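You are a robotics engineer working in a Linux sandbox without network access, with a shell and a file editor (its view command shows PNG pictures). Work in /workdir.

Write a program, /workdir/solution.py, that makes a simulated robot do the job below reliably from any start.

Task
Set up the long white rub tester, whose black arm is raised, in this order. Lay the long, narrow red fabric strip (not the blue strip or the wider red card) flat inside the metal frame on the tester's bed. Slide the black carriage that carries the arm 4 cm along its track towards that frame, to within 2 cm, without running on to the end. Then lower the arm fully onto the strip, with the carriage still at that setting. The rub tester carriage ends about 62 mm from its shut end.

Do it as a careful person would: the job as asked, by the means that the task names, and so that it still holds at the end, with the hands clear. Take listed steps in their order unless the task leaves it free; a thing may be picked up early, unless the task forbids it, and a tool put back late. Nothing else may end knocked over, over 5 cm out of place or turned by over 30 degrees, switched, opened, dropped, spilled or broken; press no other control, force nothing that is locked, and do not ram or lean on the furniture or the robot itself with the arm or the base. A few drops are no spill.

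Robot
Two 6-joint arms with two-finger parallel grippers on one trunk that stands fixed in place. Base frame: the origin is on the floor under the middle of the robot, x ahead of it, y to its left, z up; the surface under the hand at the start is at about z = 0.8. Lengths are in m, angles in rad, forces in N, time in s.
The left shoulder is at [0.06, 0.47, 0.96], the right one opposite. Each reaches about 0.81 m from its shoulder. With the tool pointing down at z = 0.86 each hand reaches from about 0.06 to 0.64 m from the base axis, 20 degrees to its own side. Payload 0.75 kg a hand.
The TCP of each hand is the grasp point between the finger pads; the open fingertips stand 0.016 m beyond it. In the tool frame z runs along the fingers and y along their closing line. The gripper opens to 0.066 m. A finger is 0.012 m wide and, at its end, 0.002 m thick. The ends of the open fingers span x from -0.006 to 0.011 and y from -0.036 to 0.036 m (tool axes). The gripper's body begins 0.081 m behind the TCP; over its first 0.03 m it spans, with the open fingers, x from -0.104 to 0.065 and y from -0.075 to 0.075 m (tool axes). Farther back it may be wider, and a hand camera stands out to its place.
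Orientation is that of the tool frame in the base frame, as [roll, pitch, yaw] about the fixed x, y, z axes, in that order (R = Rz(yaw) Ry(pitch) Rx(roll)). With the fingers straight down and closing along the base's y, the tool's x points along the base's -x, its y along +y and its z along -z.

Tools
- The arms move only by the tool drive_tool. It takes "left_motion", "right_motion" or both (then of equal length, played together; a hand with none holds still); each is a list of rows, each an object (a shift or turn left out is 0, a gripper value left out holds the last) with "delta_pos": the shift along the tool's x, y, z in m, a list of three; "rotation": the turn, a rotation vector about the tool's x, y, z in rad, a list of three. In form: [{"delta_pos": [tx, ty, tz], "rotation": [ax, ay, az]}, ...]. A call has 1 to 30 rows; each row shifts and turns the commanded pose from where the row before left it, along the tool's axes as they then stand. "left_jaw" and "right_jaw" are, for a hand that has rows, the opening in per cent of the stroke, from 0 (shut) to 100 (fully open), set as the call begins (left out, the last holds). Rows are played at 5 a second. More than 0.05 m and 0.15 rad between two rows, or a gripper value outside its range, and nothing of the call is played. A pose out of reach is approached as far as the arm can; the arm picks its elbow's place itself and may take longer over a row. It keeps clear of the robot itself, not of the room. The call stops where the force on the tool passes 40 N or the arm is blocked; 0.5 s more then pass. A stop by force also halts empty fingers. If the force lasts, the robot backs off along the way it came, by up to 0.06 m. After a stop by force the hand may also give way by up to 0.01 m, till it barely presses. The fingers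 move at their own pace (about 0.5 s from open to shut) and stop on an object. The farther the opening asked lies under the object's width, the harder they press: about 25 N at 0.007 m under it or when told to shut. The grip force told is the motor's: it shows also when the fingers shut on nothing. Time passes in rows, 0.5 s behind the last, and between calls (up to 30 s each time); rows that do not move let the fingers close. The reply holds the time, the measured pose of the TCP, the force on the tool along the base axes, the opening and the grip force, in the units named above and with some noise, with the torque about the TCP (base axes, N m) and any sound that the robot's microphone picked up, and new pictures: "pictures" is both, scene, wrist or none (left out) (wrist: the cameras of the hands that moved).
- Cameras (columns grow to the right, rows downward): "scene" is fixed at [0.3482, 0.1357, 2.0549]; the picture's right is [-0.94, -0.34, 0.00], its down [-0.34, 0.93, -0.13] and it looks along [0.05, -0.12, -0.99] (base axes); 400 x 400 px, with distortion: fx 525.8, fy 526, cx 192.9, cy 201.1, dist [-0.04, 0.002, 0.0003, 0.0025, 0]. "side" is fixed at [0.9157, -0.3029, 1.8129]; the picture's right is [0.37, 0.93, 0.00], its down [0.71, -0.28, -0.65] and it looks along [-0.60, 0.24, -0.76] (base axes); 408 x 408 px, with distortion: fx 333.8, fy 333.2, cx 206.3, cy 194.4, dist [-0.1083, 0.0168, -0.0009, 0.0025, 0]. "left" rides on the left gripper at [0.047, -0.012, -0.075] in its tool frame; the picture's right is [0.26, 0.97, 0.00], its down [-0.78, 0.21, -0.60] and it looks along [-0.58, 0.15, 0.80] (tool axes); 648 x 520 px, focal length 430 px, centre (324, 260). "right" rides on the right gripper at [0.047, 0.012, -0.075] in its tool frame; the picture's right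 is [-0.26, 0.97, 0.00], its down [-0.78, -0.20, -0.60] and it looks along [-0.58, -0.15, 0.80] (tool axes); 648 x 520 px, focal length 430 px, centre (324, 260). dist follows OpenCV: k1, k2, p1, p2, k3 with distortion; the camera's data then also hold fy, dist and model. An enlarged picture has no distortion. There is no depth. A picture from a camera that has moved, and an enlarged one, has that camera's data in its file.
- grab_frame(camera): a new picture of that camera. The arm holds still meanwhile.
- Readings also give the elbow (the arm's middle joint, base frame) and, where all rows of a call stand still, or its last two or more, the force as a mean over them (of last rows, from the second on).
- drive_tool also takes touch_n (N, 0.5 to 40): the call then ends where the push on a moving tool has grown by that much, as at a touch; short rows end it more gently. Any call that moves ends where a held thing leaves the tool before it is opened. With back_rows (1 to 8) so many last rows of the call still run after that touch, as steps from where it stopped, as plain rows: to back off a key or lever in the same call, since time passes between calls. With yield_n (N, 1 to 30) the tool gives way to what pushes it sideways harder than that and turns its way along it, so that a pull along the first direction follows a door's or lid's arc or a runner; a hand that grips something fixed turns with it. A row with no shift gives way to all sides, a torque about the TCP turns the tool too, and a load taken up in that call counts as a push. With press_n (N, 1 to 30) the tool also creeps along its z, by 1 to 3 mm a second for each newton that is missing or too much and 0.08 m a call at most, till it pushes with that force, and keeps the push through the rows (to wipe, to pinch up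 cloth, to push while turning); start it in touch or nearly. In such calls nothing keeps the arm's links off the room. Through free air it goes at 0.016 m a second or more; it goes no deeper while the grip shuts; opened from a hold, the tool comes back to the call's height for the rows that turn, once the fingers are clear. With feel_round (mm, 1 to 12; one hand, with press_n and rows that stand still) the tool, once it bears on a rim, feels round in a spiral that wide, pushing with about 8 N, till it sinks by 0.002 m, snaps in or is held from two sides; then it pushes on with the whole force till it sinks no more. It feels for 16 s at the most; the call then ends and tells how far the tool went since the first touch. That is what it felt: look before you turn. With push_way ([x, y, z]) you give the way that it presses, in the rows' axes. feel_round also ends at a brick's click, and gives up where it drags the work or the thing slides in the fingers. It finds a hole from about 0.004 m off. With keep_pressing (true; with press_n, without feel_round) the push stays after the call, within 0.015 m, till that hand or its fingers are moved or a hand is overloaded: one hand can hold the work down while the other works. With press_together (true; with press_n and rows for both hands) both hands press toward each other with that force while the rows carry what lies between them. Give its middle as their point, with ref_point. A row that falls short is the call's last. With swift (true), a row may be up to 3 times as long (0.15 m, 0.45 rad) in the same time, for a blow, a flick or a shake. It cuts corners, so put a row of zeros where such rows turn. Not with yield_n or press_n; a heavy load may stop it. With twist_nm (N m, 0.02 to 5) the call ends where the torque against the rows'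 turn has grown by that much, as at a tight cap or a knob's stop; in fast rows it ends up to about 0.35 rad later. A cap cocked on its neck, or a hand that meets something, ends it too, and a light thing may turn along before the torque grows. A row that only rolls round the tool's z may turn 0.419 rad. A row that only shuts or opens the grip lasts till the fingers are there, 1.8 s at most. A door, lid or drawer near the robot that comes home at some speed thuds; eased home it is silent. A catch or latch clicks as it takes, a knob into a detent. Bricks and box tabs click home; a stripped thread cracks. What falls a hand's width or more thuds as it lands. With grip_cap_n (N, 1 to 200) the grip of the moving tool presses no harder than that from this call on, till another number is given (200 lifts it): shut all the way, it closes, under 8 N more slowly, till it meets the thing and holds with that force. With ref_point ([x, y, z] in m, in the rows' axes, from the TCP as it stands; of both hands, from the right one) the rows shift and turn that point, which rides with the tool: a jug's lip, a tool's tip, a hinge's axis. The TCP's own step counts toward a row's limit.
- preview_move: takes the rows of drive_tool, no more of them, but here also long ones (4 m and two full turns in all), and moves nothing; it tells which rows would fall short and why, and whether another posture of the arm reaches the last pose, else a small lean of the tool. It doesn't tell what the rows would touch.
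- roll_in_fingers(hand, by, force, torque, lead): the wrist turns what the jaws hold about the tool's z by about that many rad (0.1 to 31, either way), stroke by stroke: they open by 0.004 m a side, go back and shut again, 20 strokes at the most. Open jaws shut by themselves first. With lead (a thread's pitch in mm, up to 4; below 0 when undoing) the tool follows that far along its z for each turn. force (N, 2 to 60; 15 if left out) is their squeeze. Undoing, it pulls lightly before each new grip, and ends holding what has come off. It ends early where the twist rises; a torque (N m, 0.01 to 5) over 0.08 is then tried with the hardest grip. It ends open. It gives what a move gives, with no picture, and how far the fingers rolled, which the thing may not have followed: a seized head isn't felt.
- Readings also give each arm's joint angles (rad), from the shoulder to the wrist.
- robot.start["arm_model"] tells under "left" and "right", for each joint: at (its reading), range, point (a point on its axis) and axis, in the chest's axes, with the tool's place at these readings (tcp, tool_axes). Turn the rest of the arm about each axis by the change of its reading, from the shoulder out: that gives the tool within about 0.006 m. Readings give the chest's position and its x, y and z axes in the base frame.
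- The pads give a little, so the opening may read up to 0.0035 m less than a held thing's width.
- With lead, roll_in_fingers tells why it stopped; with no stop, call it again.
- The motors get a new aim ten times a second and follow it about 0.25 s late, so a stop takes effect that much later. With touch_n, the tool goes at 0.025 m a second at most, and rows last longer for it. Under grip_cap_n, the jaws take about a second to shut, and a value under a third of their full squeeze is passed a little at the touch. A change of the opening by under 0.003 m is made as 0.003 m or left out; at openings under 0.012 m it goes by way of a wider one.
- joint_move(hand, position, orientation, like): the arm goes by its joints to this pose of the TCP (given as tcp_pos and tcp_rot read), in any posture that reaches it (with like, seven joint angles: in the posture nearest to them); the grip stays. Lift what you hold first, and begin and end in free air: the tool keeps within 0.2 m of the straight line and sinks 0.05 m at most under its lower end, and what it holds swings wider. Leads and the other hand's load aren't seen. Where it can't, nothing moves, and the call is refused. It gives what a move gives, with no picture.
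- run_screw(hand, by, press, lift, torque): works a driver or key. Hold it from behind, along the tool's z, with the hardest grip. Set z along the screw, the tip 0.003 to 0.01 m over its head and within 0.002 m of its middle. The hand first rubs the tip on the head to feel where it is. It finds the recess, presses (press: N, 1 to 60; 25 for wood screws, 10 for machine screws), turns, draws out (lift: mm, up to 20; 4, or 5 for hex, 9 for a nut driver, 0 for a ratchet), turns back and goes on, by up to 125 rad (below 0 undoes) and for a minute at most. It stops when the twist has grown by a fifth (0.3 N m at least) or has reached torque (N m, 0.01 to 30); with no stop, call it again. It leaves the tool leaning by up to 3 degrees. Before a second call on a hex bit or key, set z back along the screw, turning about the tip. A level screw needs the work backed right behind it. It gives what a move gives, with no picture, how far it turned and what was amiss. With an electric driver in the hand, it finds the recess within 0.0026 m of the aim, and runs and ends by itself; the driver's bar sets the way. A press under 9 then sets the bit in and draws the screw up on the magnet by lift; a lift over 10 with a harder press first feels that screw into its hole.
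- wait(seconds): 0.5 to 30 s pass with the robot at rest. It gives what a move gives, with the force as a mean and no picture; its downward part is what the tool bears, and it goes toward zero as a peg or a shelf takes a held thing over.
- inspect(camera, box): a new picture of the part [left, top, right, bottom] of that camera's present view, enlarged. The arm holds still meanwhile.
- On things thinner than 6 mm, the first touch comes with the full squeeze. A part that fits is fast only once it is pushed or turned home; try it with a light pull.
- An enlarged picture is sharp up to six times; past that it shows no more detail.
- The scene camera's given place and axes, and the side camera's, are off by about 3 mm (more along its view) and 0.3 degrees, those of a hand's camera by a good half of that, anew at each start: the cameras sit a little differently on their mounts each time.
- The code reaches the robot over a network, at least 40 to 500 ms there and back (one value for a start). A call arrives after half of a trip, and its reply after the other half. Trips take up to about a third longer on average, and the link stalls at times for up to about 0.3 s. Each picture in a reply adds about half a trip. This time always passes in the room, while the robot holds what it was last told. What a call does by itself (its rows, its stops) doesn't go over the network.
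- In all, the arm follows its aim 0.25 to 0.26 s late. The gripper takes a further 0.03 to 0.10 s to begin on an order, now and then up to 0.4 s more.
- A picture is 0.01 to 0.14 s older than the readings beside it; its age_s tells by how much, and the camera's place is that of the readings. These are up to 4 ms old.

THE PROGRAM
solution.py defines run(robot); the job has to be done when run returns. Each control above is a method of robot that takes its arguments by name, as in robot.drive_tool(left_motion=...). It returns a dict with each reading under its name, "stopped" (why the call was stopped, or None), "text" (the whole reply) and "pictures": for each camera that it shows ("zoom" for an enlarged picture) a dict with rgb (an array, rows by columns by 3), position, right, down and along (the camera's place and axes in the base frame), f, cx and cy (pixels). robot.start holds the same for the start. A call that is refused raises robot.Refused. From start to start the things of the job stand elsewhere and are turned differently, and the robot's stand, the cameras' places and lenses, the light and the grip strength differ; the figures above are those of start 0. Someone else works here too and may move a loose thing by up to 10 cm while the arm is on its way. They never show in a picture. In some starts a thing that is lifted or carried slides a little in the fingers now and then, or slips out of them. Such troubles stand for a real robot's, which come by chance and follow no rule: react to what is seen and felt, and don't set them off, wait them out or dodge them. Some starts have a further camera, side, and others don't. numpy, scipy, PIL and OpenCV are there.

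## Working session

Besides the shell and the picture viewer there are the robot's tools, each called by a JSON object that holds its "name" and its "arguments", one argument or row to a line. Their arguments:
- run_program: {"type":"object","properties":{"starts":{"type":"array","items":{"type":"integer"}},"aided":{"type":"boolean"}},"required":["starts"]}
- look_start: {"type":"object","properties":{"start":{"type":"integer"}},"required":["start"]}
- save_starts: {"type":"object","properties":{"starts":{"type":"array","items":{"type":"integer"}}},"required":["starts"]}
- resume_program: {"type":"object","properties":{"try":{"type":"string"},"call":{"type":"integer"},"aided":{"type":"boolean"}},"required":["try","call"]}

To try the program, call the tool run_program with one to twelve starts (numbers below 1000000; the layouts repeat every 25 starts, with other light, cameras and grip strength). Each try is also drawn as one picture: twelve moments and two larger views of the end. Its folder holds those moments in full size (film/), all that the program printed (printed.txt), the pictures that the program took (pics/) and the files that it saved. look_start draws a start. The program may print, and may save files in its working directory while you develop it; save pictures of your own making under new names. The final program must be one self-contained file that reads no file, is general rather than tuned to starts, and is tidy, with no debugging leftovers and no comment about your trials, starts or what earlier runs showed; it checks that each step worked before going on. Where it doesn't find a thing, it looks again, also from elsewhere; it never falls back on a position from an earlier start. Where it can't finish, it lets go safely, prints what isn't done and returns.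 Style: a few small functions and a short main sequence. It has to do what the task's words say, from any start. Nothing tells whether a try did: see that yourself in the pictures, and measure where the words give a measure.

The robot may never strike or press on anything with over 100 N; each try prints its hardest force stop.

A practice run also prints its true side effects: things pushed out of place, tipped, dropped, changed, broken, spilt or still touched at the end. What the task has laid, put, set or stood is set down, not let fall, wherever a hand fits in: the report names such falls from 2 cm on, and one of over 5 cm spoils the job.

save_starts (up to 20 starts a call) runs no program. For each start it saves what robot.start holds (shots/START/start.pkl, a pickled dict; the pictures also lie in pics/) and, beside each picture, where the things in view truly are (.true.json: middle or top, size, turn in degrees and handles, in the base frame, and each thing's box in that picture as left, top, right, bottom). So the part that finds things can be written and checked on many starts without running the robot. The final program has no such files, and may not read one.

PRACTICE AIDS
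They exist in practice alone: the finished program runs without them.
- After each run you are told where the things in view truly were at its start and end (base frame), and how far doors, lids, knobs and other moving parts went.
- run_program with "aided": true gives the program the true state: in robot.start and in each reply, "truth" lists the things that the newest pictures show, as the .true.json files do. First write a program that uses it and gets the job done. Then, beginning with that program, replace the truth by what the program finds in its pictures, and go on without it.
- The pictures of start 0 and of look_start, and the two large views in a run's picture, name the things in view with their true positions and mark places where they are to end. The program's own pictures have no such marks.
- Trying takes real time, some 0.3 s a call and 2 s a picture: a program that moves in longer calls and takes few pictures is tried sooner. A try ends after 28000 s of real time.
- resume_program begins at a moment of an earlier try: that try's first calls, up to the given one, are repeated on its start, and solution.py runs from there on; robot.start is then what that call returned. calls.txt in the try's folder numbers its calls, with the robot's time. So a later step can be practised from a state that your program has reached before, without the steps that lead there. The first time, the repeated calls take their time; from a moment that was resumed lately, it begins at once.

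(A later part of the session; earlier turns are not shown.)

{"name": "run_program", "arguments": {
  "starts": [11,12,13,14,15,16,17,18],
  "aided": true
}}

```text
start 11: the program ran to its end; ended at 188 s after 98 calls; force stops 0; side effects: none; picture: runs/020_start11/film.png
truly, at the start (base frame, m): rub specimen middle [0.375, -0.093, 0.803], turned 165.0 degrees; rub tester bed top [0.55, -0.135, 0.862], turned -90.0 degrees; rub tester carriage middle [0.558, 0.271, 0.878], slid to 0.0216 (shut 0.0, open 0.102); rub tester arm middle [0.55, 0.132, 1.066], turned to 49.2 degrees (shut -1.0, open 50.0); rub specimen middle [0.37, 0.254, 0.803], turned 90.0 degrees
truly, at the end (base frame, m): rub specimen middle [0.55, -0.136, 0.865], turned -91.0 degrees; rub tester bed top [0.55, -0.135, 0.862], turned -90.0 degrees; rub tester carriage middle [0.558, 0.227, 0.878], slid to 0.0654 (shut 0.0, open 0.102); rub tester arm middle [0.55, 0.014, 0.904], turned to -0.1 degrees (shut -1.0, open 50.0); rub specimen middle [0.37, 0.254, 0.803], turned 90.0 degrees
truly, parts that move: rub tester carriage slides from 0 (shut) to 102 (open) mm: 21.6 at the start, 21.6 to 68.5 on the way, 65.4 at the end; rub tester arm turns from -1 (shut) to 50 (open) degrees: 49.2 at the start, -0.1 to 49.2 on the way, -0.1 at the end; eyelet press ram slides from 0 (shut) to 42 (open) mm: -0 at the start, -0 to -0 on the way, -0 at the end; rub tester crank turns from 0 (shut) to 360 (open) degrees: 55.1 at the start, 55.1 to 111 on the way, 107.8 at the end; needle detector sense dial turns from 0 (shut) to 60 (open) degrees: 0 at the start, 0 to 0 on the way, 0 at the end; rub tester counter zero button slides from 0 (shut) to 3 (open) mm: -0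 at the start, -0 to -0 on the way, -0 at the end; colour meter read button slides from 0 (shut) to 3 (open) mm: -0 at the start, -0 to -0 on the way, -0 at the end; colour meter power switch turns from -7 (shut) to 7 (open) degrees: -7 at the start, -7 to -7 on the way, -7 at the end
Done. The carriage stands at 65 mm.

start 12: the program ran to its end; ended at 48 s after 26 calls; force stops 0; side effects: none; picture: runs/020_start12/film.png
truly, at the start (base frame, m): rub specimen middle [0.414, 0.06, 0.803], turned 47.0 degrees; rub tester bed top [0.55, -0.085, 0.862], turned -90.0 degrees; rub tester carriage middle [0.558, 0.321, 0.878], slid to 0.0216 (shut 0.0, open 0.102); rub tester arm middle [0.55, 0.182, 1.066], turned to 49.2 degrees (shut -1.0, open 50.0); rub specimen middle [0.37, 0.358, 0.803], turned 90.0 degrees
truly, at the end (base frame, m): rub specimen middle [0.414, 0.06, 0.803], turned 47.0 degrees; rub tester bed top [0.55, -0.085, 0.862], turned -90.0 degrees; rub tester carriage middle [0.558, 0.321, 0.878], slid to 0.0216 (shut 0.0, open 0.102); rub tester arm middle [0.55, 0.182, 1.066], turned to 49.2 degrees (shut -1.0, open 50.0); rub specimen middle [0.37, 0.358, 0.803], turned 90.0 degrees
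truly, parts that move: rub tester carriage slides from 0 (shut) to 102 (open) mm: 21.6 at the start, 21.6 to 21.6 on the way, 21.6 at the end; rub tester arm turns from -1 (shut) to 50 (open) degrees: 49.2 at the start, 49.2 to 49.2 on the way, 49.2 at the end; eyelet press ram slides from 0 (shut) to 42 (open) mm: -0 at the start, -0 to -0 on the way, -0 at the end; rub tester crank turns from 0 (shut) to 360 (open) degrees: 55.1 at the start, 55.1 to 55.1 on the way, 55.1 at the end; needle detector sense dial turns from 0 (shut) to 60 (open) degrees: 0 at the start, 0 to 0 on the way, 0 at the end; rub tester counter zero button slides from 0 (shut) to 3 (open) mm: -0 at the start, -0 to -0 on the way, -0 at the end
Beginning sight_frame again: the hand's camera does not make out the frame
Beginning sight_frame again: the hand's camera does not make out the frame
Not done: lay the strip in the frame, slide the carriage, lower the arm (the hand's camera does not make out the frame).

start 13: the program ran to its end; ended at 167 s after 102 calls; force stops 0; side effects: none; picture: runs/020_start13/film.png
truly, at the start (base frame, m): rub specimen middle [0.381, -0.231, 0.803], turned -13.0 degrees; rub tester bed top [0.55, -0.135, 0.862], turned -90.0 degrees; rub tester carriage middle [0.558, 0.271, 0.878], slid to 0.0216 (shut 0.0, open 0.102); rub tester arm middle [0.55, 0.132, 1.066], turned to 49.2 degrees (shut -1.0, open 50.0)
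truly, at the end (base frame, m): rub specimen middle [0.381, -0.231, 0.803], turned -13.0 degrees; rub tester bed top [0.55, -0.135, 0.862], turned -90.0 degrees; rub tester carriage middle [0.558, 0.271, 0.878], slid to 0.0216 (shut 0.0, open 0.102); rub tester arm middle [0.55, 0.132, 1.066], turned to 49.2 degrees (shut -1.0, open 50.0)
truly, parts that move: rub tester carriage slides from 0 (shut) to 102 (open) mm: 21.6 at the start, 21.6 to 21.6 on the way, 21.6 at the end; rub tester arm turns from -1 (shut) to 50 (open) degrees: 49.2 at the start, 49.2 to 49.2 on the way, 49.2 at the end; eyelet press ram slides from 0 (shut) to 42 (open) mm: -0 at the start, -0 to -0 on the way, -0 at the end; rub tester crank turns from 0 (shut) to 360 (open) degrees: 55.1 at the start, 55.1 to 55.1 on the way, 55.1 at the end; needle detector sense dial turns from 0 (shut) to 60 (open) degrees: 0 at the start, 0 to 0 on the way, 0 at the end; rub tester counter zero button slides from 0 (shut) to 3 (open) mm: -0 at the start, -0 to -0 on the way, -0 at the end
Beginning lay_strip again: the strip is not where it was
Beginning lay_strip again: the strip is not where it was
Beginning lay_strip again: the strip is not where it was
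Beginning lay_strip again: the strip is not where it was
Beginning lay_strip again: the strip is not where it was
Beginning lay_strip again: the strip is not where it was
Beginning lay_strip again: the strip is not where it was
Beginning lay_strip again: the strip is not where it was
Beginning lay_strip again: the strip is not where it was
Not done: lay the strip in the frame, slide the carriage, lower the arm (the strip is not where it was).

start 14: the program ran to its end; ended at 225 s after 120 calls; force stops 0; side effects: none; picture: runs/020_start14/film.png
truly, at the start (base frame, m): rub specimen middle [0.414, -0.12, 0.803], turned 47.0 degrees; rub tester bed top [0.55, -0.135, 0.862], turned -90.0 degrees; rub tester carriage middle [0.558, 0.271, 0.878], slid to 0.0216 (shut 0.0, open 0.102); rub tester arm middle [0.55, 0.132, 1.066], turned to 49.2 degrees (shut -1.0, open 50.0); rub specimen middle [0.37, 0.236, 0.803], turned 90.0 degrees
truly, at the end (base frame, m): rub specimen middle [0.551, -0.136, 0.865], turned 90.0 degrees; rub tester bed top [0.55, -0.135, 0.862], turned -90.0 degrees; rub tester carriage middle [0.558, 0.23, 0.878], slid to 0.0623 (shut 0.0, open 0.102); rub tester arm middle [0.55, 0.017, 0.904], turned to -0.1 degrees (shut -1.0, open 50.0); rub specimen middle [0.37, 0.236, 0.803], turned 90.0 degrees
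truly, parts that move: rub tester carriage slides from 0 (shut) to 102 (open) mm: 21.6 at the start, 21.6 to 64.1 on the way, 62.3 at the end; rub tester arm turns from -1 (shut) to 50 (open) degrees: 49.2 at the start, -0.1 to 49.5 on the way, -0.1 at the end; eyelet press ram slides from 0 (shut) to 42 (open) mm: -0 at the start, -0 to -0 on the way, -0 at the end; rub tester crank turns from 0 (shut) to 360 (open) degrees: 55.1 at the start, 55.1 to 107 on the way, 103.9 at the end; needle detector sense dial turns from 0 (shut) to 60 (open) degrees: 0 at the start, 0 to 0 on the way, 0 at the end; rub tester counter zero button slides from 0 (shut) to 3 (open) mm: -0 at the start, -0 to -0 on the way, -0 at the end; needle detector power switch turns from -7 (shut) to 7 (open) degrees: -7 at the start, -7 to -7 on the way, -7 at the end; colour meter read button slides from 0 (shut) to 3 (open) mm: -0 at the start, -0 to -0 on the way, -0 at the end
Beginning lay_strip again: stopped in row 4 (right hand): the held thing left the tool; the commanded pose is now the measured one
Done. The carriage stands at 62 mm.

start 15: the program ran to its end; ended at 161 s after 98 calls; force stops 0; side effects: none; picture: runs/020_start15/film.png
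truly, at the start (base frame, m): rub specimen middle [0.401, -0.143, 0.803], turned 60.0 degrees; rub tester bed top [0.55, -0.135, 0.862], turned -90.0 degrees; rub tester carriage middle [0.558, 0.271, 0.878], slid to 0.0216 (shut 0.0, open 0.102); rub tester arm middle [0.55, 0.132, 1.066], turned to 49.2 degrees (shut -1.0, open 50.0)
truly, at the end (base frame, m): rub specimen middle [0.55, -0.134, 0.865], turned 90.0 degrees; rub tester bed top [0.55, -0.135, 0.862], turned -90.0 degrees; rub tester carriage middle [0.558, 0.227, 0.878], slid to 0.0655 (shut 0.0, open 0.102); rub tester arm middle [0.55, 0.013, 0.904], turned to -0.1 degrees (shut -1.0, open 50.0)
truly, parts that move: rub tester carriage slides from 0 (shut) to 102 (open) mm: 21.6 at the start, 21.6 to 65.6 on the way, 65.5 at the end; rub tester arm turns from -1 (shut) to 50 (open) degrees: 49.2 at the start, -0.1 to 49.2 on the way, -0.1 at the end; eyelet press ram slides from 0 (shut) to 42 (open) mm: -0 at the start, -0 to -0 on the way, -0 at the end; rub tester crank turns from 0 (shut) to 360 (open) degrees: 55.1 at the start, 55.1 to 107.7 on the way, 107.7 at the end; needle detector sense dial turns from 0 (shut) to 60 (open) degrees: 0 at the start, 0 to 0 on the way, 0 at the end; rub tester counter zero button slides from 0 (shut) to 3 (open) mm: -0 at the start, -0 to -0 on the way, -0 at the end; colour meter read button slides from 0 (shut) to 3 (open) mm: -0 at the start, -0 to -0 on the way, -0 at the end; colour meter power switch turns from -7 (shut) to 7 (open) degrees: -7 at the start, -7 to -7 on the way, -7 at the end
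Done. The carriage stands at 66 mm.

start 16: the program ran to its end; ended at 224 s after 146 calls; force stops 0; side effects: none; picture: runs/020_start16/film.png
truly, at the start (base frame, m): rub specimen middle [0.401, -0.249, 0.803], turned -104.0 degrees; rub tester bed top [0.55, -0.135, 0.862], turned -90.0 degrees; rub tester carriage middle [0.558, 0.271, 0.878], slid to 0.0216 (shut 0.0, open 0.102); rub tester arm middle [0.55, 0.132, 1.066], turned to 49.2 degrees (shut -1.0, open 50.0)
truly, at the end (base frame, m): rub specimen middle [0.55, -0.135, 0.865], turned -90.0 degrees; rub tester bed top [0.55, -0.135, 0.862], turned -90.0 degrees; rub tester carriage middle [0.558, 0.23, 0.878], slid to 0.0625 (shut 0.0, open 0.102); rub tester arm middle [0.55, 0.017, 0.904], turned to -0.1 degrees (shut -1.0, open 50.0)
truly, parts that move: rub tester carriage slides from 0 (shut) to 102 (open) mm: 21.6 at the start, 21.6 to 63.7 on the way, 62.5 at the end; rub tester arm turns from -1 (shut) to 50 (open) degrees: 49.2 at the start, -0.1 to 49.2 on the way, -0.1 at the end; eyelet press ram slides from 0 (shut) to 42 (open) mm: -0 at the start, -0 to -0 on the way, -0 at the end; rub tester crank turns from 0 (shut) to 360 (open) degrees: 55.1 at the start, 55.1 to 105.9 on the way, 104.1 at the end; needle detector sense dial turns from 0 (shut) to 60 (open) degrees: 0 at the start, 0 to 0 on the way, 0 at the end; rub tester counter zero button slides from 0 (shut) to 3 (open) mm: -0 at the start, -0 to -0 on the way, -0 at the end; needle detector power switch turns from -7 (shut) to 7 (open) degrees: -7 at the start, -7 to -7 on the way, -7 at the end; plating gauge power switch turns from -7 (shut) to 7 (open) degrees: -7 at the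 start, -7 to -7 on the way, -7 at the end
Beginning sight_frame again: the hand's camera does not make out the frame
Beginning lay_strip again: the strip may be resting on the frame's rim
Done. The carriage stands at 63 mm.

start 17: the program crashed; ended at 101 s after 66 calls; force stops 0; side effects: none; picture: runs/020_start17/film.png
truly, at the start (base frame, m): rub specimen middle [0.36, -0.093, 0.803], turned -124.0 degrees; rub tester bed top [0.55, -0.135, 0.862], turned -90.0 degrees; rub tester carriage middle [0.558, 0.271, 0.878], slid to 0.0216 (shut 0.0, open 0.102); rub tester arm middle [0.55, 0.132, 1.066], turned to 49.2 degrees (shut -1.0, open 50.0)
truly, at the end (base frame, m): rub specimen middle [0.551, -0.134, 0.865], turned -90.0 degrees; rub tester bed top [0.55, -0.135, 0.862], turned -90.0 degrees; rub tester carriage middle [0.558, 0.271, 0.878], slid to 0.0216 (shut 0.0, open 0.102); rub tester arm middle [0.55, 0.132, 1.066], turned to 49.2 degrees (shut -1.0, open 50.0)
truly, parts that move: rub tester carriage slides from 0 (shut) to 102 (open) mm: 21.6 at the start, 21.6 to 21.6 on the way, 21.6 at the end; rub tester arm turns from -1 (shut) to 50 (open) degrees: 49.2 at the start, 49.2 to 49.2 on the way, 49.2 at the end; eyelet press ram slides from 0 (shut) to 42 (open) mm: -0 at the start, -0 to -0 on the way, -0 at the end; rub tester crank turns from 0 (shut) to 360 (open) degrees: 55.1 at the start, 55.1 to 55.1 on the way, 55.1 at the end; needle detector sense dial turns from 0 (shut) to 60 (open) degrees: 0 at the start, 0 to 0 on the way, 0 at the end; rub tester counter zero button slides from 0 (shut) to 3 (open) mm: -0 at the start, -0 to -0 on the way, -0 at the end
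Beginning lay_strip again: the strip is not where it was
Beginning slide_carriage again: the tester's frame is not to be seen
Traceback (most recent call last):
  File "solution.py", line 645, in run
    try: _run(_Proxy(robot))
         ~~~~^^^^^^^^^^^^^^^
  File "solution.py", line 590, in run
    insist(2, left, slide_carriage, tester, axes)
    ~~~~~~^^^^^^^^^^^^^^^^^^^^^^^^^^^^^^^^^^^^^^^
  File "solution.py", line 402, in insist
    return step(hand, *arguments)
  File "solution.py", line 513, in slide_carriage
    now, push_to = tester.carriage(), SETTING - 0.016
                   ~~~~~~~~~~~~~~~^^
  File "solution.py", line 641, in _c
    v = _carriage(s); _note('   carriage', round(v*1000,1), [t.get('now') for t in _TR if t.get('name') in ('rub tester carriage', 'rub tester arm')]); return v
  File "solution.py", line 268, in carriage
    setting = read_rod(self.close_up(place(self.pose, (0.4, -0.03, 0))), self.pose)
                                     ~~~~~^^^^^^^^^^^^^^^^^^^^^^^^^^^^
  File "solution.py", line 45, in place
    return np.asarray(points, float) @ T[:3, :3].T + T[:3, 3]
                                       ~^^^^^^^^
TypeError: 'NoneType' object is not subscriptable

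start 18: the program ran to its end; ended at 165 s after 99 calls; force stops 0; side effects: none; picture: runs/020_start18/film.png
truly, at the start (base frame, m): rub specimen middle [0.365, -0.026, 0.803], turned 92.0 degrees; rub tester bed top [0.55, -0.135, 0.862], turned -90.0 degrees; rub tester carriage middle [0.558, 0.271, 0.878], slid to 0.0216 (shut 0.0, open 0.102); rub tester arm middle [0.55, 0.132, 1.066], turned to 49.2 degrees (shut -1.0, open 50.0)
truly, at the end (base frame, m): rub specimen middle [0.55, -0.135, 0.865], turned 90.0 degrees; rub tester bed top [0.55, -0.135, 0.862], turned -90.0 degrees; rub tester carriage middle [0.558, 0.231, 0.878], slid to 0.062 (shut 0.0, open 0.102); rub tester arm middle [0.55, 0.017, 0.904], turned to -0.1 degrees (shut -1.0, open 50.0)
truly, parts that move: rub tester carriage slides from 0 (shut) to 102 (open) mm: 21.6 at the start, 21.6 to 63 on the way, 62 at the end; rub tester arm turns from -1 (shut) to 50 (open) degrees: 49.2 at the start, -0.1 to 49.2 on the way, -0.1 at the end; eyelet press ram slides from 0 (shut) to 42 (open) mm: -0 at the start, -0 to -0 on the way, -0 at the end; rub tester crank turns from 0 (shut) to 360 (open) degrees: 55.1 at the start, 55.1 to 104.5 on the way, 103.5 at the end; needle detector sense dial turns from 0 (shut) to 60 (open) degrees: 0 at the start, 0 to 0 on the way, 0 at the end; rub tester counter zero button slides from 0 (shut) to 3 (open) mm: -0 at the start, -0 to -0 on the way, -0 at the end; colour meter read button slides from 0 (shut) to 3 (open) mm: -0 at the start, -0 to -0 on the way, -0 at the end; needle detector power switch turns from -7 (shut) to 7 (open) degrees: -7 at the start, -7 to -7 on the way, -7 at the end
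Done. The carriage stands at 62 mm.
```

```bash
cd /workdir && wc -l core.py && cat core.py
```

```text
601 core.py
"""Set up the rub tester: lay the red strip in the frame, slide the carriage, lower the arm.

Poses are 4 x 4 matrices, lengths are in metres and angles in degrees.
Tester axes: origin on the bed in the middle of the frame, x towards the carriage, z up.
Strip axes: origin in the middle of its underside, x towards its label, z up.
"""
from contextlib import suppress
from itertools import cycle, islice

import cv2
import numpy as np
from scipy.ndimage import gaussian_filter1d
from scipy.optimize import least_squares
from scipy.spatial.transform import Rotation

UP = np.array([0.0, 0.0, 1.0])
BENCH, BED = 0.800, 0.862               # heights above the floor
STRIP = np.array([0.160, 0.050])        # length and width
FRAME = np.array([0.166, 0.056])        # inside length and width
CLOTH_MIDDLE = -0.010                   # the label takes up one end of the strip
SHUT_REAR, HINGE_AHEAD = 0.4446, 0.017  # carriage: x of its rear face when shut, and from there to the hinge
ROD_END, HINGE_HEIGHT, RAISED = 0.485, 0.042, 49.0
SETTING, SETTING_SLACK = 0.062, 0.020   # where the carriage is to stand, from its shut end
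FINGERTIP = np.array([0.006, 0.0, 0.016])  # lowest corner of a leaning finger, in tool axes
STROKE, WRIST, REACH = 0.066, 0.2, 0.585


class Setback(Exception):
    """A step did not work."""


# ---------------------------------------------------------------- geometry

def turn(axis, degrees):
    return Rotation.from_euler(axis, degrees, degrees=True).as_matrix()


def pose(position=(0, 0, 0), rotation=np.eye(3)):
    T = np.eye(4)
    T[:3, :3], T[:3, 3] = rotation, position
    return T


def place(T, points):
    return np.asarray(points, float) @ T[:3, :3].T + T[:3, 3]


def heading(T):
    return np.degrees(np.arctan2(T[1, 0], T[0, 0]))


def leaning(tip, yaw, lean):
    """Tool pose with the fingertips at tip, pointing down and leaning ahead along yaw."""
    return pose(tip, turn("z", yaw) @ turn("y", 180 - lean)) @ pose(-FINGERTIP)


def over_tester(tester, point, margin=0.0):
    x, y, _ = place(np.linalg.inv(tester), point)
    return -0.114 - margin < x < 0.495 + margin and -0.1 - margin < y < 0.04 + margin


# ---------------------------------------------------------------- pictures

def project(picture, points):
    ray = np.asarray(points) - picture["position"]
    depth = np.maximum(ray @ picture["along"], 1e-3)
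    x, y = ray @ picture["right"] / depth, ray @ picture["down"] / depth
    k1, k2, p1, p2, k3 = picture.get("dist", (0,) * 5)
    r = x * x + y * y
    x, y = x * k + 2 * p1 * x * y + p2 * (r + 2 * x * x), y * k + p1 * (r + 2 * y * y) + 2 * p2 * x * y
    return np.stack([picture["cx"] + picture["f"] * x, picture["cy"] + picture.get("fy", picture["f"]) * y], -1)


def sample(picture, points):
    """The colours at a grid of points; NaN where the picture ends."""
    pixels = np.float32(np.clip(project(picture, points), -9, 9999))
    return cv2.remap(np.float32(picture["rgb"]), pixels, None, cv2.INTER_LINEAR, borderValue=(np.nan,) * 3)


def patch(picture, T, xs, ys, z):
    """The picture laid flat on the plane at height z of the axes T: a row for each y."""
    x, y = np.meshgrid(xs, ys)
    return sample(picture, place(T, np.dstack([x, y, np.full_like(x, z)])))


def grab(robot, camera):
    return robot.grab_frame(camera=camera)["pictures"][camera]


def enlarge(robot, camera, picture, point, radius):
    """A new, enlarged picture of what lies within radius of a point that the camera's picture shows."""
    size = np.array(picture["rgb"].shape[1::-1])
    half = min(radius * picture["f"] / np.linalg.norm(point - picture["position"]), size.min() / 2)
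    middle = np.clip(project(picture, point), half, size - half)
    box = [int(side) for side in (*(middle - half), *(middle + half))]
    return robot.inspect(camera=camera, box=box)["pictures"]["zoom"]


def redness(rgb):
    return np.clip((rgb[..., 0] - rgb[..., 1:].max(-1)) / (rgb[..., 0] + 20), 0, 1)


# ---------------------------------------------------------------- fitting outlines
# A detector scores a colour profile that runs outwards across an edge; over 1 counts as found.

FINE = 4             # profile samples per pixel
MARGIN = 10 * FINE   # samples at each end of a profile that only feed the filters


def slope(profile, pixels):
    return np.nan_to_num(gaussian_filter1d(profile, pixels * FINE, order=1) * FINE)


def cloth_edge(rgb):
    return -slope(np.maximum(rgb[:, 0] - rgb[:, 1:].max(1), 0), 1) / 4


def bed_edge(rgb):
    return -slope(rgb[:, 0], 1) / 15


def rim_edge(rgb):
    """The last sharp rise to the bare bed, where the rim hides its own shadow."""
    light = np.log(rgb.mean(1) + 10)
    rise = (slope(light, 0.7) - slope(light, 2.5)) / 0.01
    rise[:MARGIN] = rise[-MARGIN:] = 0
    peak = (rise > max(1, 0.4 * rise.max())) & (rise >= np.roll(rise, 1)) & (rise > np.roll(rise, -1))
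    return peak * np.arange(len(rise))


def rim_tint(rgb):
    """The step from bluish metal to the bed's warmer white, which shadows do not change."""
    tint = np.log((rgb[:, 2] + 10) / (rgb[:, 0] + 10))
    return -slope(np.minimum(tint, np.fmin.reduce(tint) + 0.15), 1.2) / 0.006


def edge(detector, start, end, z, pieces):
    """An edge in short pieces (detector, middle, direction); the outside lies to its right."""
    start, end = np.array([*start, z]), np.array([*end, z])
    return [(detector, start + (end - start) * (i + 0.5) / pieces, (end - start) / pieces) for i in range(pieces)]


def rectangle(detector, x0, x1, y, z):
    corners = [(x0, -y), (x1, -y), (x1, y), (x0, y), (x0, -y)]
    return sum((edge(detector, a, b, z, n) for a, b, n in zip(corners, corners[1:], (8, 4, 8, 4))), [])


CLOTH = rectangle(cloth_edge, CLOTH_MIDDLE - 0.069, CLOTH_MIDDLE + 0.069, 0.024, 0.006)
RIM = rectangle(rim_tint, -0.088, 0.088, 0.033, 0.002)
RIM_CLOSE_UP = (edge(rim_tint, (0.09, -0.028), (0.09, 0.028), 0.003, 5)
                + edge(rim_edge, (-0.085, -0.033), (0.085, -0.033), 0.003, 10)
                + edge(rim_edge, (0.085, 0.033), (-0.085, 0.033), 0.003, 10))
BED_SIDES = (edge(bed_edge, (0.3, 0.039), (-0.1, 0.039), -0.004, 16)
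             + edge(bed_edge, (-0.1, -0.099), (0.16, -0.099), -0.004, 13))

# Stages of a fit: which edges to look for, and how far from where they are expected.
STRIP_FIT = [(CLOTH, reach) for reach in (0.024, 0.012, 0.004, 0.002)]
FRAME_FROM_ABOVE = [(RIM, reach) for reach in (0.012, 0.004, 0.002)]
FRAME_FROM_AFAR = [(BED_SIDES, 0.03), (BED_SIDES + RIM, 0.025)] + FRAME_FROM_ABOVE
FRAME_FROM_NEAR = [(BED_SIDES + RIM, 0.012), (BED_SIDES + RIM_CLOSE_UP, 0.003), (RIM_CLOSE_UP, 0.002)]

# How far a guess may be off: turns about x, y, z in rad, then shifts along them.
FLAT = np.array([0, 0, 0.05, 0.02, 0.02, 0])
LOOSE = np.array([0.05, 0.05, 0.05, 0.012, 0.012, 0.008])
CLOSE = np.array([0.015, 0.015, 0.03, 0.005, 0.005, 0.003])


def trace(picture, T, edges, reach):
    """For each piece of edge found near its expected place: its middle, direction and line of sight."""
    found = []
    for detector, middle, piece in edges:
        out = np.cross(piece, UP) / np.linalg.norm(piece)
        a, b, c = project(picture, place(T, [middle, middle + 0.001 * out, middle + 0.01 * piece]))
        pixels_per_mm = abs(np.linalg.det([b - a, c - a])) / (np.linalg.norm(c - a) + 1e-9)
        step = 0.001 / FINE / np.clip(pixels_per_mm, 0.1, 10)
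        count = max(int(reach / step), 2 * FINE) + MARGIN
        offsets = np.arange(-count, count + 1) * step
        grid = middle + np.linspace(-0.4, 0.4, 15)[:, None, None] * piece + offsets[:, None] * out
        score = detector(sample(picture, place(T, grid)).mean(0))
        score[:MARGIN] = score[-MARGIN:] = 0
        if score.max() > 1:
            ray = place(T, middle + offsets[score.argmax()] * out) - picture["position"]
            found.append((middle, piece, ray / np.linalg.norm(ray)))
    return np.reshape(found, (-1, 3, 3))


def fit(picture, guess, stages, spread):
    """The pose near guess whose edges match the picture; None unless both long sides and an end do."""
    def moved(x):
        return pose(guess[:3, 3] + x[3:] * spread[3:],
                    Rotation.from_rotvec(x[:3] * spread[:3]).as_matrix() @ guess[:3, :3])

    def pixels_off(x):
        T = moved(x)
        normal = np.cross(place(T, found[:, 0]) - picture["position"], found[:, 1] @ T[:3, :3].T)
        return np.sum(normal * found[:, 2], 1) / np.linalg.norm(normal, axis=1) * picture["f"]

    x = np.zeros(6)
    for edges, reach in stages:
        found = trace(picture, moved(x), edges, reach)
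        x = least_squares(lambda x: np.r_[np.arcsinh(pixels_off(x) / (1 + 300 * reach)), 0.5 * x], x).x
    along = np.sign(found[np.abs(pixels_off(x)) < 2, 1, 0])
    return moved(x) if all(np.sum(along == way) >= 3 for way in (-1, 0, 1)) else None


# ---------------------------------------------------------------- finding things

def fixed_cameras(robot):
    return [camera for camera in ("scene", "side") if camera in robot.start["pictures"]]


def guess_tester(picture):
    """Best match of a long white bed with a black end, on a darker bench."""
    cell = 0.003
    xs, ys = np.arange(-0.45, 0.65, cell), np.arange(-0.35, 0.35, cell)
    x, y = np.meshgrid(np.arange(-45, 170) * cell, np.arange(-40, 21) * cell)
    white = (x > -0.114) & (x < 0.382) & (y > -0.1) & (y < 0.04)
    template = np.float32(white - white.mean())
    matches = []
    for yaw in np.arange(50, 131, 2.0):
        axes = pose((0.55, -0.1, BED), turn("z", yaw))
        light = np.nan_to_num(patch(picture, axes, xs, ys, 0).min(-1))
        _, score, _, (i, j) = cv2.minMaxLoc(cv2.matchTemplate(light, template, cv2.TM_CCORR))
        matches.append((score, axes @ pose((xs[i] - x[0, 0], ys[j] - y[0, 0], 0))))
    return max(matches, key=lambda match: match[0])[1]


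def read_rod(picture, tester):
    """The carriage's distance from its shut end, from the length of shiny rod behind it; None if unseen."""
    xs = np.arange(ROD_END + 0.012, 0.32, -0.001)
    light = patch(picture, tester, xs, np.arange(-0.042, -0.022, 0.0005), 0.009).mean(-1)
    row = light[:, 20:45].mean(1).argmax()
    rod = light[max(row - 3, 0):row + 4].max(0)
    plate, shine = np.median(light[:, :5]), np.median(rod[20:45])
    lit = rod > 0.6 * plate + 0.4 * shine
    end = lit.argmax()
    hidden = np.convolve(lit[end:], np.ones(10), "valid") == 0
    if not (shine > 1.3 * plate and 4 < end < 20 and hidden.any()):
        return None
    rear = ROD_END - 0.001 * hidden.argmax()
    x, _, z = place(np.linalg.inv(tester), picture["position"])
    return SHUT_REAR - rear + max(rear - x, 0) * 0.016 / z  # a camera ahead of it sees less of the rod


class Tester:
    """The rub tester as a fixed camera sees it."""

    def __init__(self, robot):
        self.robot, self.cameras = robot, cycle(fixed_cameras(robot))
        self.find()

    def find(self):
        """Go on to the next camera that shows the frame."""
        for self.camera in islice(self.cameras, 4):
            self.view = grab(self.robot, self.camera)
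            guess = guess_tester(self.view)
            self.pose = fit(self.close_up(guess[:3, 3]), guess, FRAME_FROM_ABOVE, FLAT)
            if self.pose is not None:
                return
        raise Setback("the tester's frame is not to be seen")

    def close_up(self, point):
        return enlarge(self.robot, self.camera, self.view, point, 0.13)

    def carriage(self):
        for _ in range(3):
            setting = read_rod(self.close_up(place(self.pose, (0.4, -0.03, 0))), self.pose)
            if setting is not None:
                return setting
            self.find()
        raise Setback("the carriage is not to be seen")

    def holds_strip(self, clearance):
        """Whether the red strip's corners lie inside the frame, by this much from its ends and sides."""
        picture = self.close_up(self.pose[:3, 3])
        corners = [(x * STRIP[0] / 2, y * STRIP[1] / 2, 0) for x in (-1, 1) for y in (-1, 1)]
        for yaw in (0, 180):
            strip = fit(picture, self.pose @ pose(rotation=turn("z", yaw)), STRIP_FIT[1:], FLAT)
            if strip is not None:
                seen = place(np.linalg.inv(self.pose) @ with_label_ahead(picture, strip), corners)
                return np.all(np.abs(seen[:, :2]) < FRAME / 2 - clearance)
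        return False

    def arm_is_down(self):
        """Whether the black arm lies along the red strip, as far as its middle."""
        picture = self.close_up(self.pose[:3, 3])
        bar = patch(picture, self.pose, np.linspace(-0.005, 0.05, 20), np.linspace(-0.003, 0.003, 3), 0.047)
        return np.mean((redness(bar) < 0.2) & (bar.max(-1) < 140)) > 0.7


def with_label_ahead(picture, strip):
    """The strip's pose, turned about the cloth's middle if the printed label shows at its other end."""
    def print_contrast(T):
        label = patch(picture, T, np.linspace(0.063, 0.077, 15), np.linspace(-0.012, 0.012, 25), 0.006)
        return np.nan_to_num(np.abs(np.diff(label.min(-1), axis=0))).mean()
    return max(strip, strip @ pose((2 * CLOTH_MIDDLE, 0, 0), turn("z", 180)), key=print_contrast)


def guess_strips(picture, tester):
    """Poses of the red patches of the cloth's size, on the bench or on the tester."""
    cell = 0.002
    xs, ys = np.arange(0.2, 0.8, cell), np.arange(-0.6, 0.5, cell)
    for z in (BENCH, BED):
        red = np.uint8(redness(patch(picture, pose(), xs, ys, z + 0.006)) > 0.37)
        red = cv2.morphologyEx(red, cv2.MORPH_CLOSE, np.ones((13, 13), np.uint8))
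        for contour in cv2.findContours(red, cv2.RETR_EXTERNAL, cv2.CHAIN_APPROX_SIMPLE)[0]:
            (i, j), (a, b), angle = cv2.minAreaRect(contour)
            middle = (xs[0] + i * cell, ys[0] + j * cell, z)
            if (0.11 < max(a, b) * cell < 0.16 and 0.03 < min(a, b) * cell < 0.06
                    and over_tester(tester.pose, middle) == (z == BED)):
                yield pose(middle, turn("z", angle + 90 * (b > a))) @ pose((-CLOTH_MIDDLE, 0, 0))


def find_strip(hand, tester):
    """The red strip's pose, from a fixed camera or else from the hand's."""
    robot = hand.robot
    for camera in fixed_cameras(robot) + [hand.side]:
        if camera == hand.side:
            hand.drive(tester.pose @ leaning((-0.17, 0.17, 0.24), 0, 5))
        picture = grab(robot, camera)
        for guess in guess_strips(picture, tester):
            close = enlarge(robot, camera, picture, guess[:3, 3], 0.13)
            strip = fit(close, guess, STRIP_FIT, LOOSE if camera == hand.side else FLAT)
            if strip is not None:
                return with_label_ahead(close, strip)
    raise Setback("the red strip is not to be seen")


# ---------------------------------------------------------------- moving

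class Hand:
    """One arm. Rows go on from its aim, which the soft joints trail, so both are kept."""

    def __init__(self, robot, side):
        self.robot, self.side = robot, side
        self.read(robot.start)
        self.home = self.aim = self.pose
        self.shoulder = np.array(robot.start["chest position"]) + (0.06, 0.47 if side == "left" else -0.47, 0)

    def read(self, reply):
        rotation = Rotation.from_euler("xyz", reply[self.side + "_tcp_rot"]).as_matrix()
        self.pose = pose(reply[self.side + "_tcp_pos"], rotation)
        self.width = reply[self.side + "_gripper_width"]

    def drive(self, aim, pace=0.03, opening=None):
        """Move the aim in a straight line, by pace a row; the fingers go to the opening meanwhile."""
        shift = aim[:3, 3] - self.aim[:3, 3]
        swing = Rotation.from_matrix(self.aim[:3, :3].T @ aim[:3, :3]).as_rotvec()
        n = int(np.clip(np.ceil(max(np.linalg.norm(shift) / pace, np.linalg.norm(swing) / 0.11)), 1, 28))
        axes = [self.aim[:3, :3] @ Rotation.from_rotvec(swing * i / n).as_matrix() for i in range(n)]
        rows = [{"delta_pos": (R.T @ shift / n).tolist(), "rotation": (swing / n).tolist()} for R in axes]
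        order = {self.side + "_motion": rows + [{"delta_pos": [0, 0, 0]}] * 2}
        if opening is not None:
            order[self.side + "_jaw"] = 100 * opening / STROKE
        reply = self.robot.drive_tool(**order)
        self.read(reply)
        self.aim = self.pose if reply["stopped"] or "out of reach" in reply["text"] else aim
        if reply["stopped"]:
            raise Setback(reply["stopped"])

    def settle(self, goal, tries=1, pace=0.01, lift=0.008):
        """Bring the hand itself to a goal nearby, by aiming off by the lag that it shows."""
        for _ in range(tries):
            lag = np.clip(self.aim[:3, 3] - self.pose[:3, 3], -0.012, (0.012, 0.012, lift))
            twist = Rotation.from_matrix(self.aim[:3, :3] @ self.pose[:3, :3].T).as_rotvec()
            self.drive(pose(goal[:3, 3] + lag, Rotation.from_rotvec(0.7 * twist).as_matrix() @ goal[:3, :3]), pace)
            if np.linalg.norm(goal[:3, 3] - self.pose[:3, 3]) < 0.0015:
                break

    def shift(self, by, pace=0.01):
        self.drive(pose(by) @ self.aim, pace)

    def grip(self, opening):
        self.drive(self.aim, opening=opening)

    def look(self):
        return grab(self.robot, self.side)

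    def rise(self, height):
        """Go straight up until the hand itself has nearly reached the height."""
        for _ in range(3):
            if self.pose[2, 3] < height - 0.01:
                self.shift(UP * (height - self.pose[2, 3]), 0.015)

    def park(self):
        """Rise clear of the tester, then go back to the starting pose."""
        self.rise(BED + 0.12)
        self.drive(self.home, 0.04)

    def let_go(self):
        """Open the fingers; a strip between them is first lowered until it rests."""
        while abs(self.width - STRIP[1]) < 0.004 and self.pose[2, 3] - self.aim[2, 3] < 0.015 and self.aim[2, 3] > BENCH:
            self.shift(-0.01 * UP, 0.005)
        self.grip(STROKE)


def insist(times, hand, step, *arguments):
    """Do a step. After each setback the hand lets go and clears away, and the step begins anew."""
    for attempt in range(times):
        try:
            return step(hand, *arguments)
        except (Setback, hand.robot.Refused) as setback:
            for clear_away in (hand.let_go, hand.park):
                with suppress(Setback, hand.robot.Refused):
                    clear_away()
            if attempt == times - 1:
                raise Setback(setback)
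            print(f"Beginning {step.__name__} again: {setback}")


# ---------------------------------------------------------------- the strip

STAND_OFF = [(-0.09, 0, 0.09), (-0.03, 0, 0.045), (-0.005, 0, 0.018)]  # fingertips on the way in
LEANS = (28, 33, 38)
SURELY_INSIDE = np.array([0.0008, 0.0014])  # a strip that rests on the rim can seem this far from it


def plan_grip(hand, strip, tester):
    """Which way round (0 or 180) and with what lean to take the strip so that the arm reaches it."""
    def strain(plan):
        yaw, lean = plan
        axes = strip @ pose(rotation=turn("z", yaw))
        wrists = [place(axes @ leaning(tip, 0, lean), (0, 0, -WRIST)) for tip in (STAND_OFF[0], (0, 0, 0))]
        stretch = max(np.linalg.norm(wrist - hand.shoulder) for wrist in wrists)
        cramped = strip[2, 3] < BED - 0.02 and over_tester(tester.pose, place(axes, (-0.105, 0, 0)), 0.025)
        twisted = not -80 < heading(axes) < 170
        return 2 * twisted + cramped + 20 * max(stretch - REACH, 0) + lean / 100 + stretch / 10
    return min(((yaw, lean) for yaw in (0, 180) for lean in LEANS), key=strain)


def sight_frame(hand, tester):
    """The frame's pose in the hand's own readings, which differ a little from the room's."""
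    frame = tester.pose
    hand.drive(frame @ leaning((-0.15, 0, 0.14), 0, LEANS[0]), 0.04, STROKE)
    for tip, stages, spread in [((-0.15, 0, 0.09), FRAME_FROM_AFAR, LOOSE),
                                (STAND_OFF[1], FRAME_FROM_NEAR, CLOSE), (STAND_OFF[2], FRAME_FROM_NEAR, CLOSE)]:
        hand.settle(frame @ leaning(tip, 0, LEANS[0]), pace=0.02)
        frame = fit(hand.look(), frame, stages, spread)
        if frame is None:
            raise Setback("the hand's camera does not make out the frame")
    hand.park()
    return frame


def held_strip(hand, expected):
    """The strip's pose in tool axes, seen between the fingers."""
    strip = None
    if abs(hand.width - STRIP[1]) < 0.006:
        strip = fit(hand.look(), hand.pose @ expected, STRIP_FIT, LOOSE)
    if strip is None:
        raise Setback("the strip is not in the fingers")
    return np.linalg.inv(hand.pose) @ strip


def pick_up(hand, strip, yaw, lean):
    """Take the strip by the middle of its long sides; returns its pose in tool axes."""
    def hand_at(tip):
        return strip @ pose(rotation=turn("z", yaw)) @ leaning(tip, 0, lean)

    on_tester = strip[2, 3] > BED - 0.02
    hand.drive(hand_at((-0.09, 0, BED + 0.12 - strip[2, 3])), 0.04, STROKE)
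    for tip, spread in zip(STAND_OFF, (LOOSE, CLOSE, CLOSE)):
        hand.settle(hand_at(tip), pace=0.02)
        strip = fit(hand.look(), strip, STRIP_FIT, spread)
        if strip is None:
            raise Setback("the strip is not where it was")
    if on_tester:
        hand.grip(FRAME[1] + 0.005)  # so that the fingertips land on the rim, not around it
    hand.settle(hand_at((-0.002, 0, 0.009)))
    hand.settle(hand_at((-0.002, 0, -0.001)))
    expected = np.linalg.inv(hand.pose) @ strip
    hand.grip(0)
    hand.rise(hand.pose[2, 3] + 0.025)
    return held_strip(hand, expected)


def lay_down(hand, frame, held):
    """Carry the held strip over the frame, lower it in and let go."""
    yaw = 0 if held[0, 0] < 0 else 180

    def hand_at(height):
        return frame @ pose(UP * height, turn("z", yaw)) @ np.linalg.inv(held)

    hand.rise(BED + 0.06)
    hand.drive(hand_at(0.06), 0.02)
    for height in (0.035, 0.02, 0.011, 0.006):
        hand.settle(hand_at(height))
        held = held_strip(hand, held)
    hand.settle(hand_at(-0.002))
    hand.grip(STRIP[1] + 0.005)
    if hand.width > STRIP[1] + 0.004:  # otherwise the fingertips stand inside the rim
        hand.grip(STROKE)
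    hand.shift(UP * 0.045, 0.005)
    hand.grip(STROKE)


def lay_strip(hand, tester, frame):
    strip = find_strip(hand, tester)
    lay_down(hand, frame, pick_up(hand, strip, *plan_grip(hand, strip, tester)))
    hand.park()
    if not tester.holds_strip(SURELY_INSIDE):
        raise Setback("the strip may be resting on the frame's rim")


# ---------------------------------------------------------------- the carriage and the arm

def slide_carriage(hand, tester, axes):
    """Push the carriage's rear face with shut fingers: short at first, then by what is seen to be missing."""
    def behind(setting, back=0.0, above=0.0):
        return axes @ leaning((SHUT_REAR - setting + back, -0.005, 0.015 + above), 180, 35)

    now, push_to = tester.carriage(), SETTING - 0.016
    for _ in range(4):
        if now > SETTING - 0.004:
            break
        hand.drive(behind(now, 0.06, 0.09), 0.04, 0)
        hand.drive(behind(now, 0.035, 0.02), 0.02)
        hand.settle(behind(now, 0.025), 2)
        hand.settle(behind((now + push_to) / 2 - 0.005), pace=0.005)
        hand.settle(behind(push_to), pace=0.005)
        hand.drive(behind(push_to, 0.05, 0.05), 0.015)
        hand.park()
        now = tester.carriage()
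        push_to += min(SETTING - now, 0.025)
    if abs(now - SETTING) > SETTING_SLACK - 0.005:
        raise Setback(f"the carriage stands at {now * 1000:.0f} mm")


def on_bar(axes, setting, angle, back=0.0):
    """Tool pose that holds the arm from the side, with one finger above it and one below."""
    hinge = pose((SHUT_REAR - HINGE_AHEAD - setting, 0, HINGE_HEIGHT), turn("y", angle))
    side_on = turn("x", 18) @ turn("z", -20) @ turn("x", 90)
    return axes @ hinge @ pose((-0.27, 0, 0), side_on) @ pose((0, 0, 0.007 - back))


def guide_down(hand, tester, axes, setting):
    """Lead the held arm round its hinge until it rests, keeping the carriage at its setting."""
    across = axes[:3, 1]
    for angle in (46, 42, 37, 31, 25, 18, 11, 6, 3, 1.5, 0, -1.5, -3, -4.5):
        goal = on_bar(axes, setting, angle)
        goal[:3, 3] += across * (across @ (hand.pose[:3, 3] - goal[:3, 3]))  # the hinge allows no sideways move
        height = hand.pose[2, 3]
        with suppress(Setback):
            hand.settle(goal, pace=0.006, lift=0.02)
            if angle in (25, 11):
                setting += np.clip(SETTING - tester.carriage(), -0.008, 0.008)
        rests = angle < 3 and height - hand.pose[2, 3] < 0.002 and hand.pose[2, 3] > goal[2, 3] + 0.003
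        if rests or hand.width < 0.004:
            return


def withdraw(hand, axes):
    """Open the fingers, keep them clear above and below the arm, and draw them out sideways."""
    resting, across = hand.pose, axes[:3, 1]
    hand.drive(pose(UP * 0.012) @ resting, opening=0.044)
    hand.settle(pose(UP * 0.004) @ resting, 4, lift=0.035)
    hand.shift(0.05 * across + 0.024 * UP, 0.006)
    hand.shift(0.06 * across + 0.08 * UP, 0.02)


def lower_arm(hand, tester, axes):
    setting = tester.carriage()
    beside = axes @ leaning((0.285, 0.15, 0.225), -90, 30)  # by way of here the wrist stays within its range
    if not tester.arm_is_down():
        hand.drive(beside, 0.04, STROKE)
        hand.drive(on_bar(axes, setting, RAISED, 0.11))
        hand.drive(on_bar(axes, setting, RAISED, 0.045), 0.02)
        hand.settle(on_bar(axes, setting, RAISED, 0.035), 2)
        hand.settle(on_bar(axes, setting, RAISED), 3)
        hand.grip(0)
        if 0.006 < hand.width < 0.022:
            guide_down(hand, tester, axes, setting)
        withdraw(hand, axes)
        hand.drive(beside, 0.04)
        hand.park()
    if not tester.arm_is_down():
        raise Setback("the arm is still raised")


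def run(robot):
    left, right = Hand(robot, "left"), Hand(robot, "right")
    to_do = ["lay the strip in the frame", "slide the carriage", "lower the arm"]
    try:
        tester = Tester(robot)
        frame = insist(3, right, sight_frame, tester)
        insist(10, right, lay_strip, tester, frame)
        to_do.pop(0)
        axes = pose(np.r_[0.6 * frame[:2, 3] + 0.4 * tester.pose[:2, 3], BED], tester.pose[:3, :3])
        insist(2, left, slide_carriage, tester, axes)
        to_do.pop(0)
        insist(3, left, lower_arm, tester, axes)
        to_do.pop(0)
        setting = tester.carriage()
        if abs(setting - SETTING) > SETTING_SLACK:
            to_do.append("keep the carriage at its setting")
        if not tester.holds_strip(-0.001):
            to_do.append("keep the strip in the frame")
        print(f"Not done: {', '.join(to_do)}." if to_do else "Done.", f"The carriage stands at {setting * 1000:.0f} mm.")
    except (Setback, robot.Refused) as setback:
        print(f"Not done: {', '.join(to_do) or 'the final check'} ({setback}).")
```

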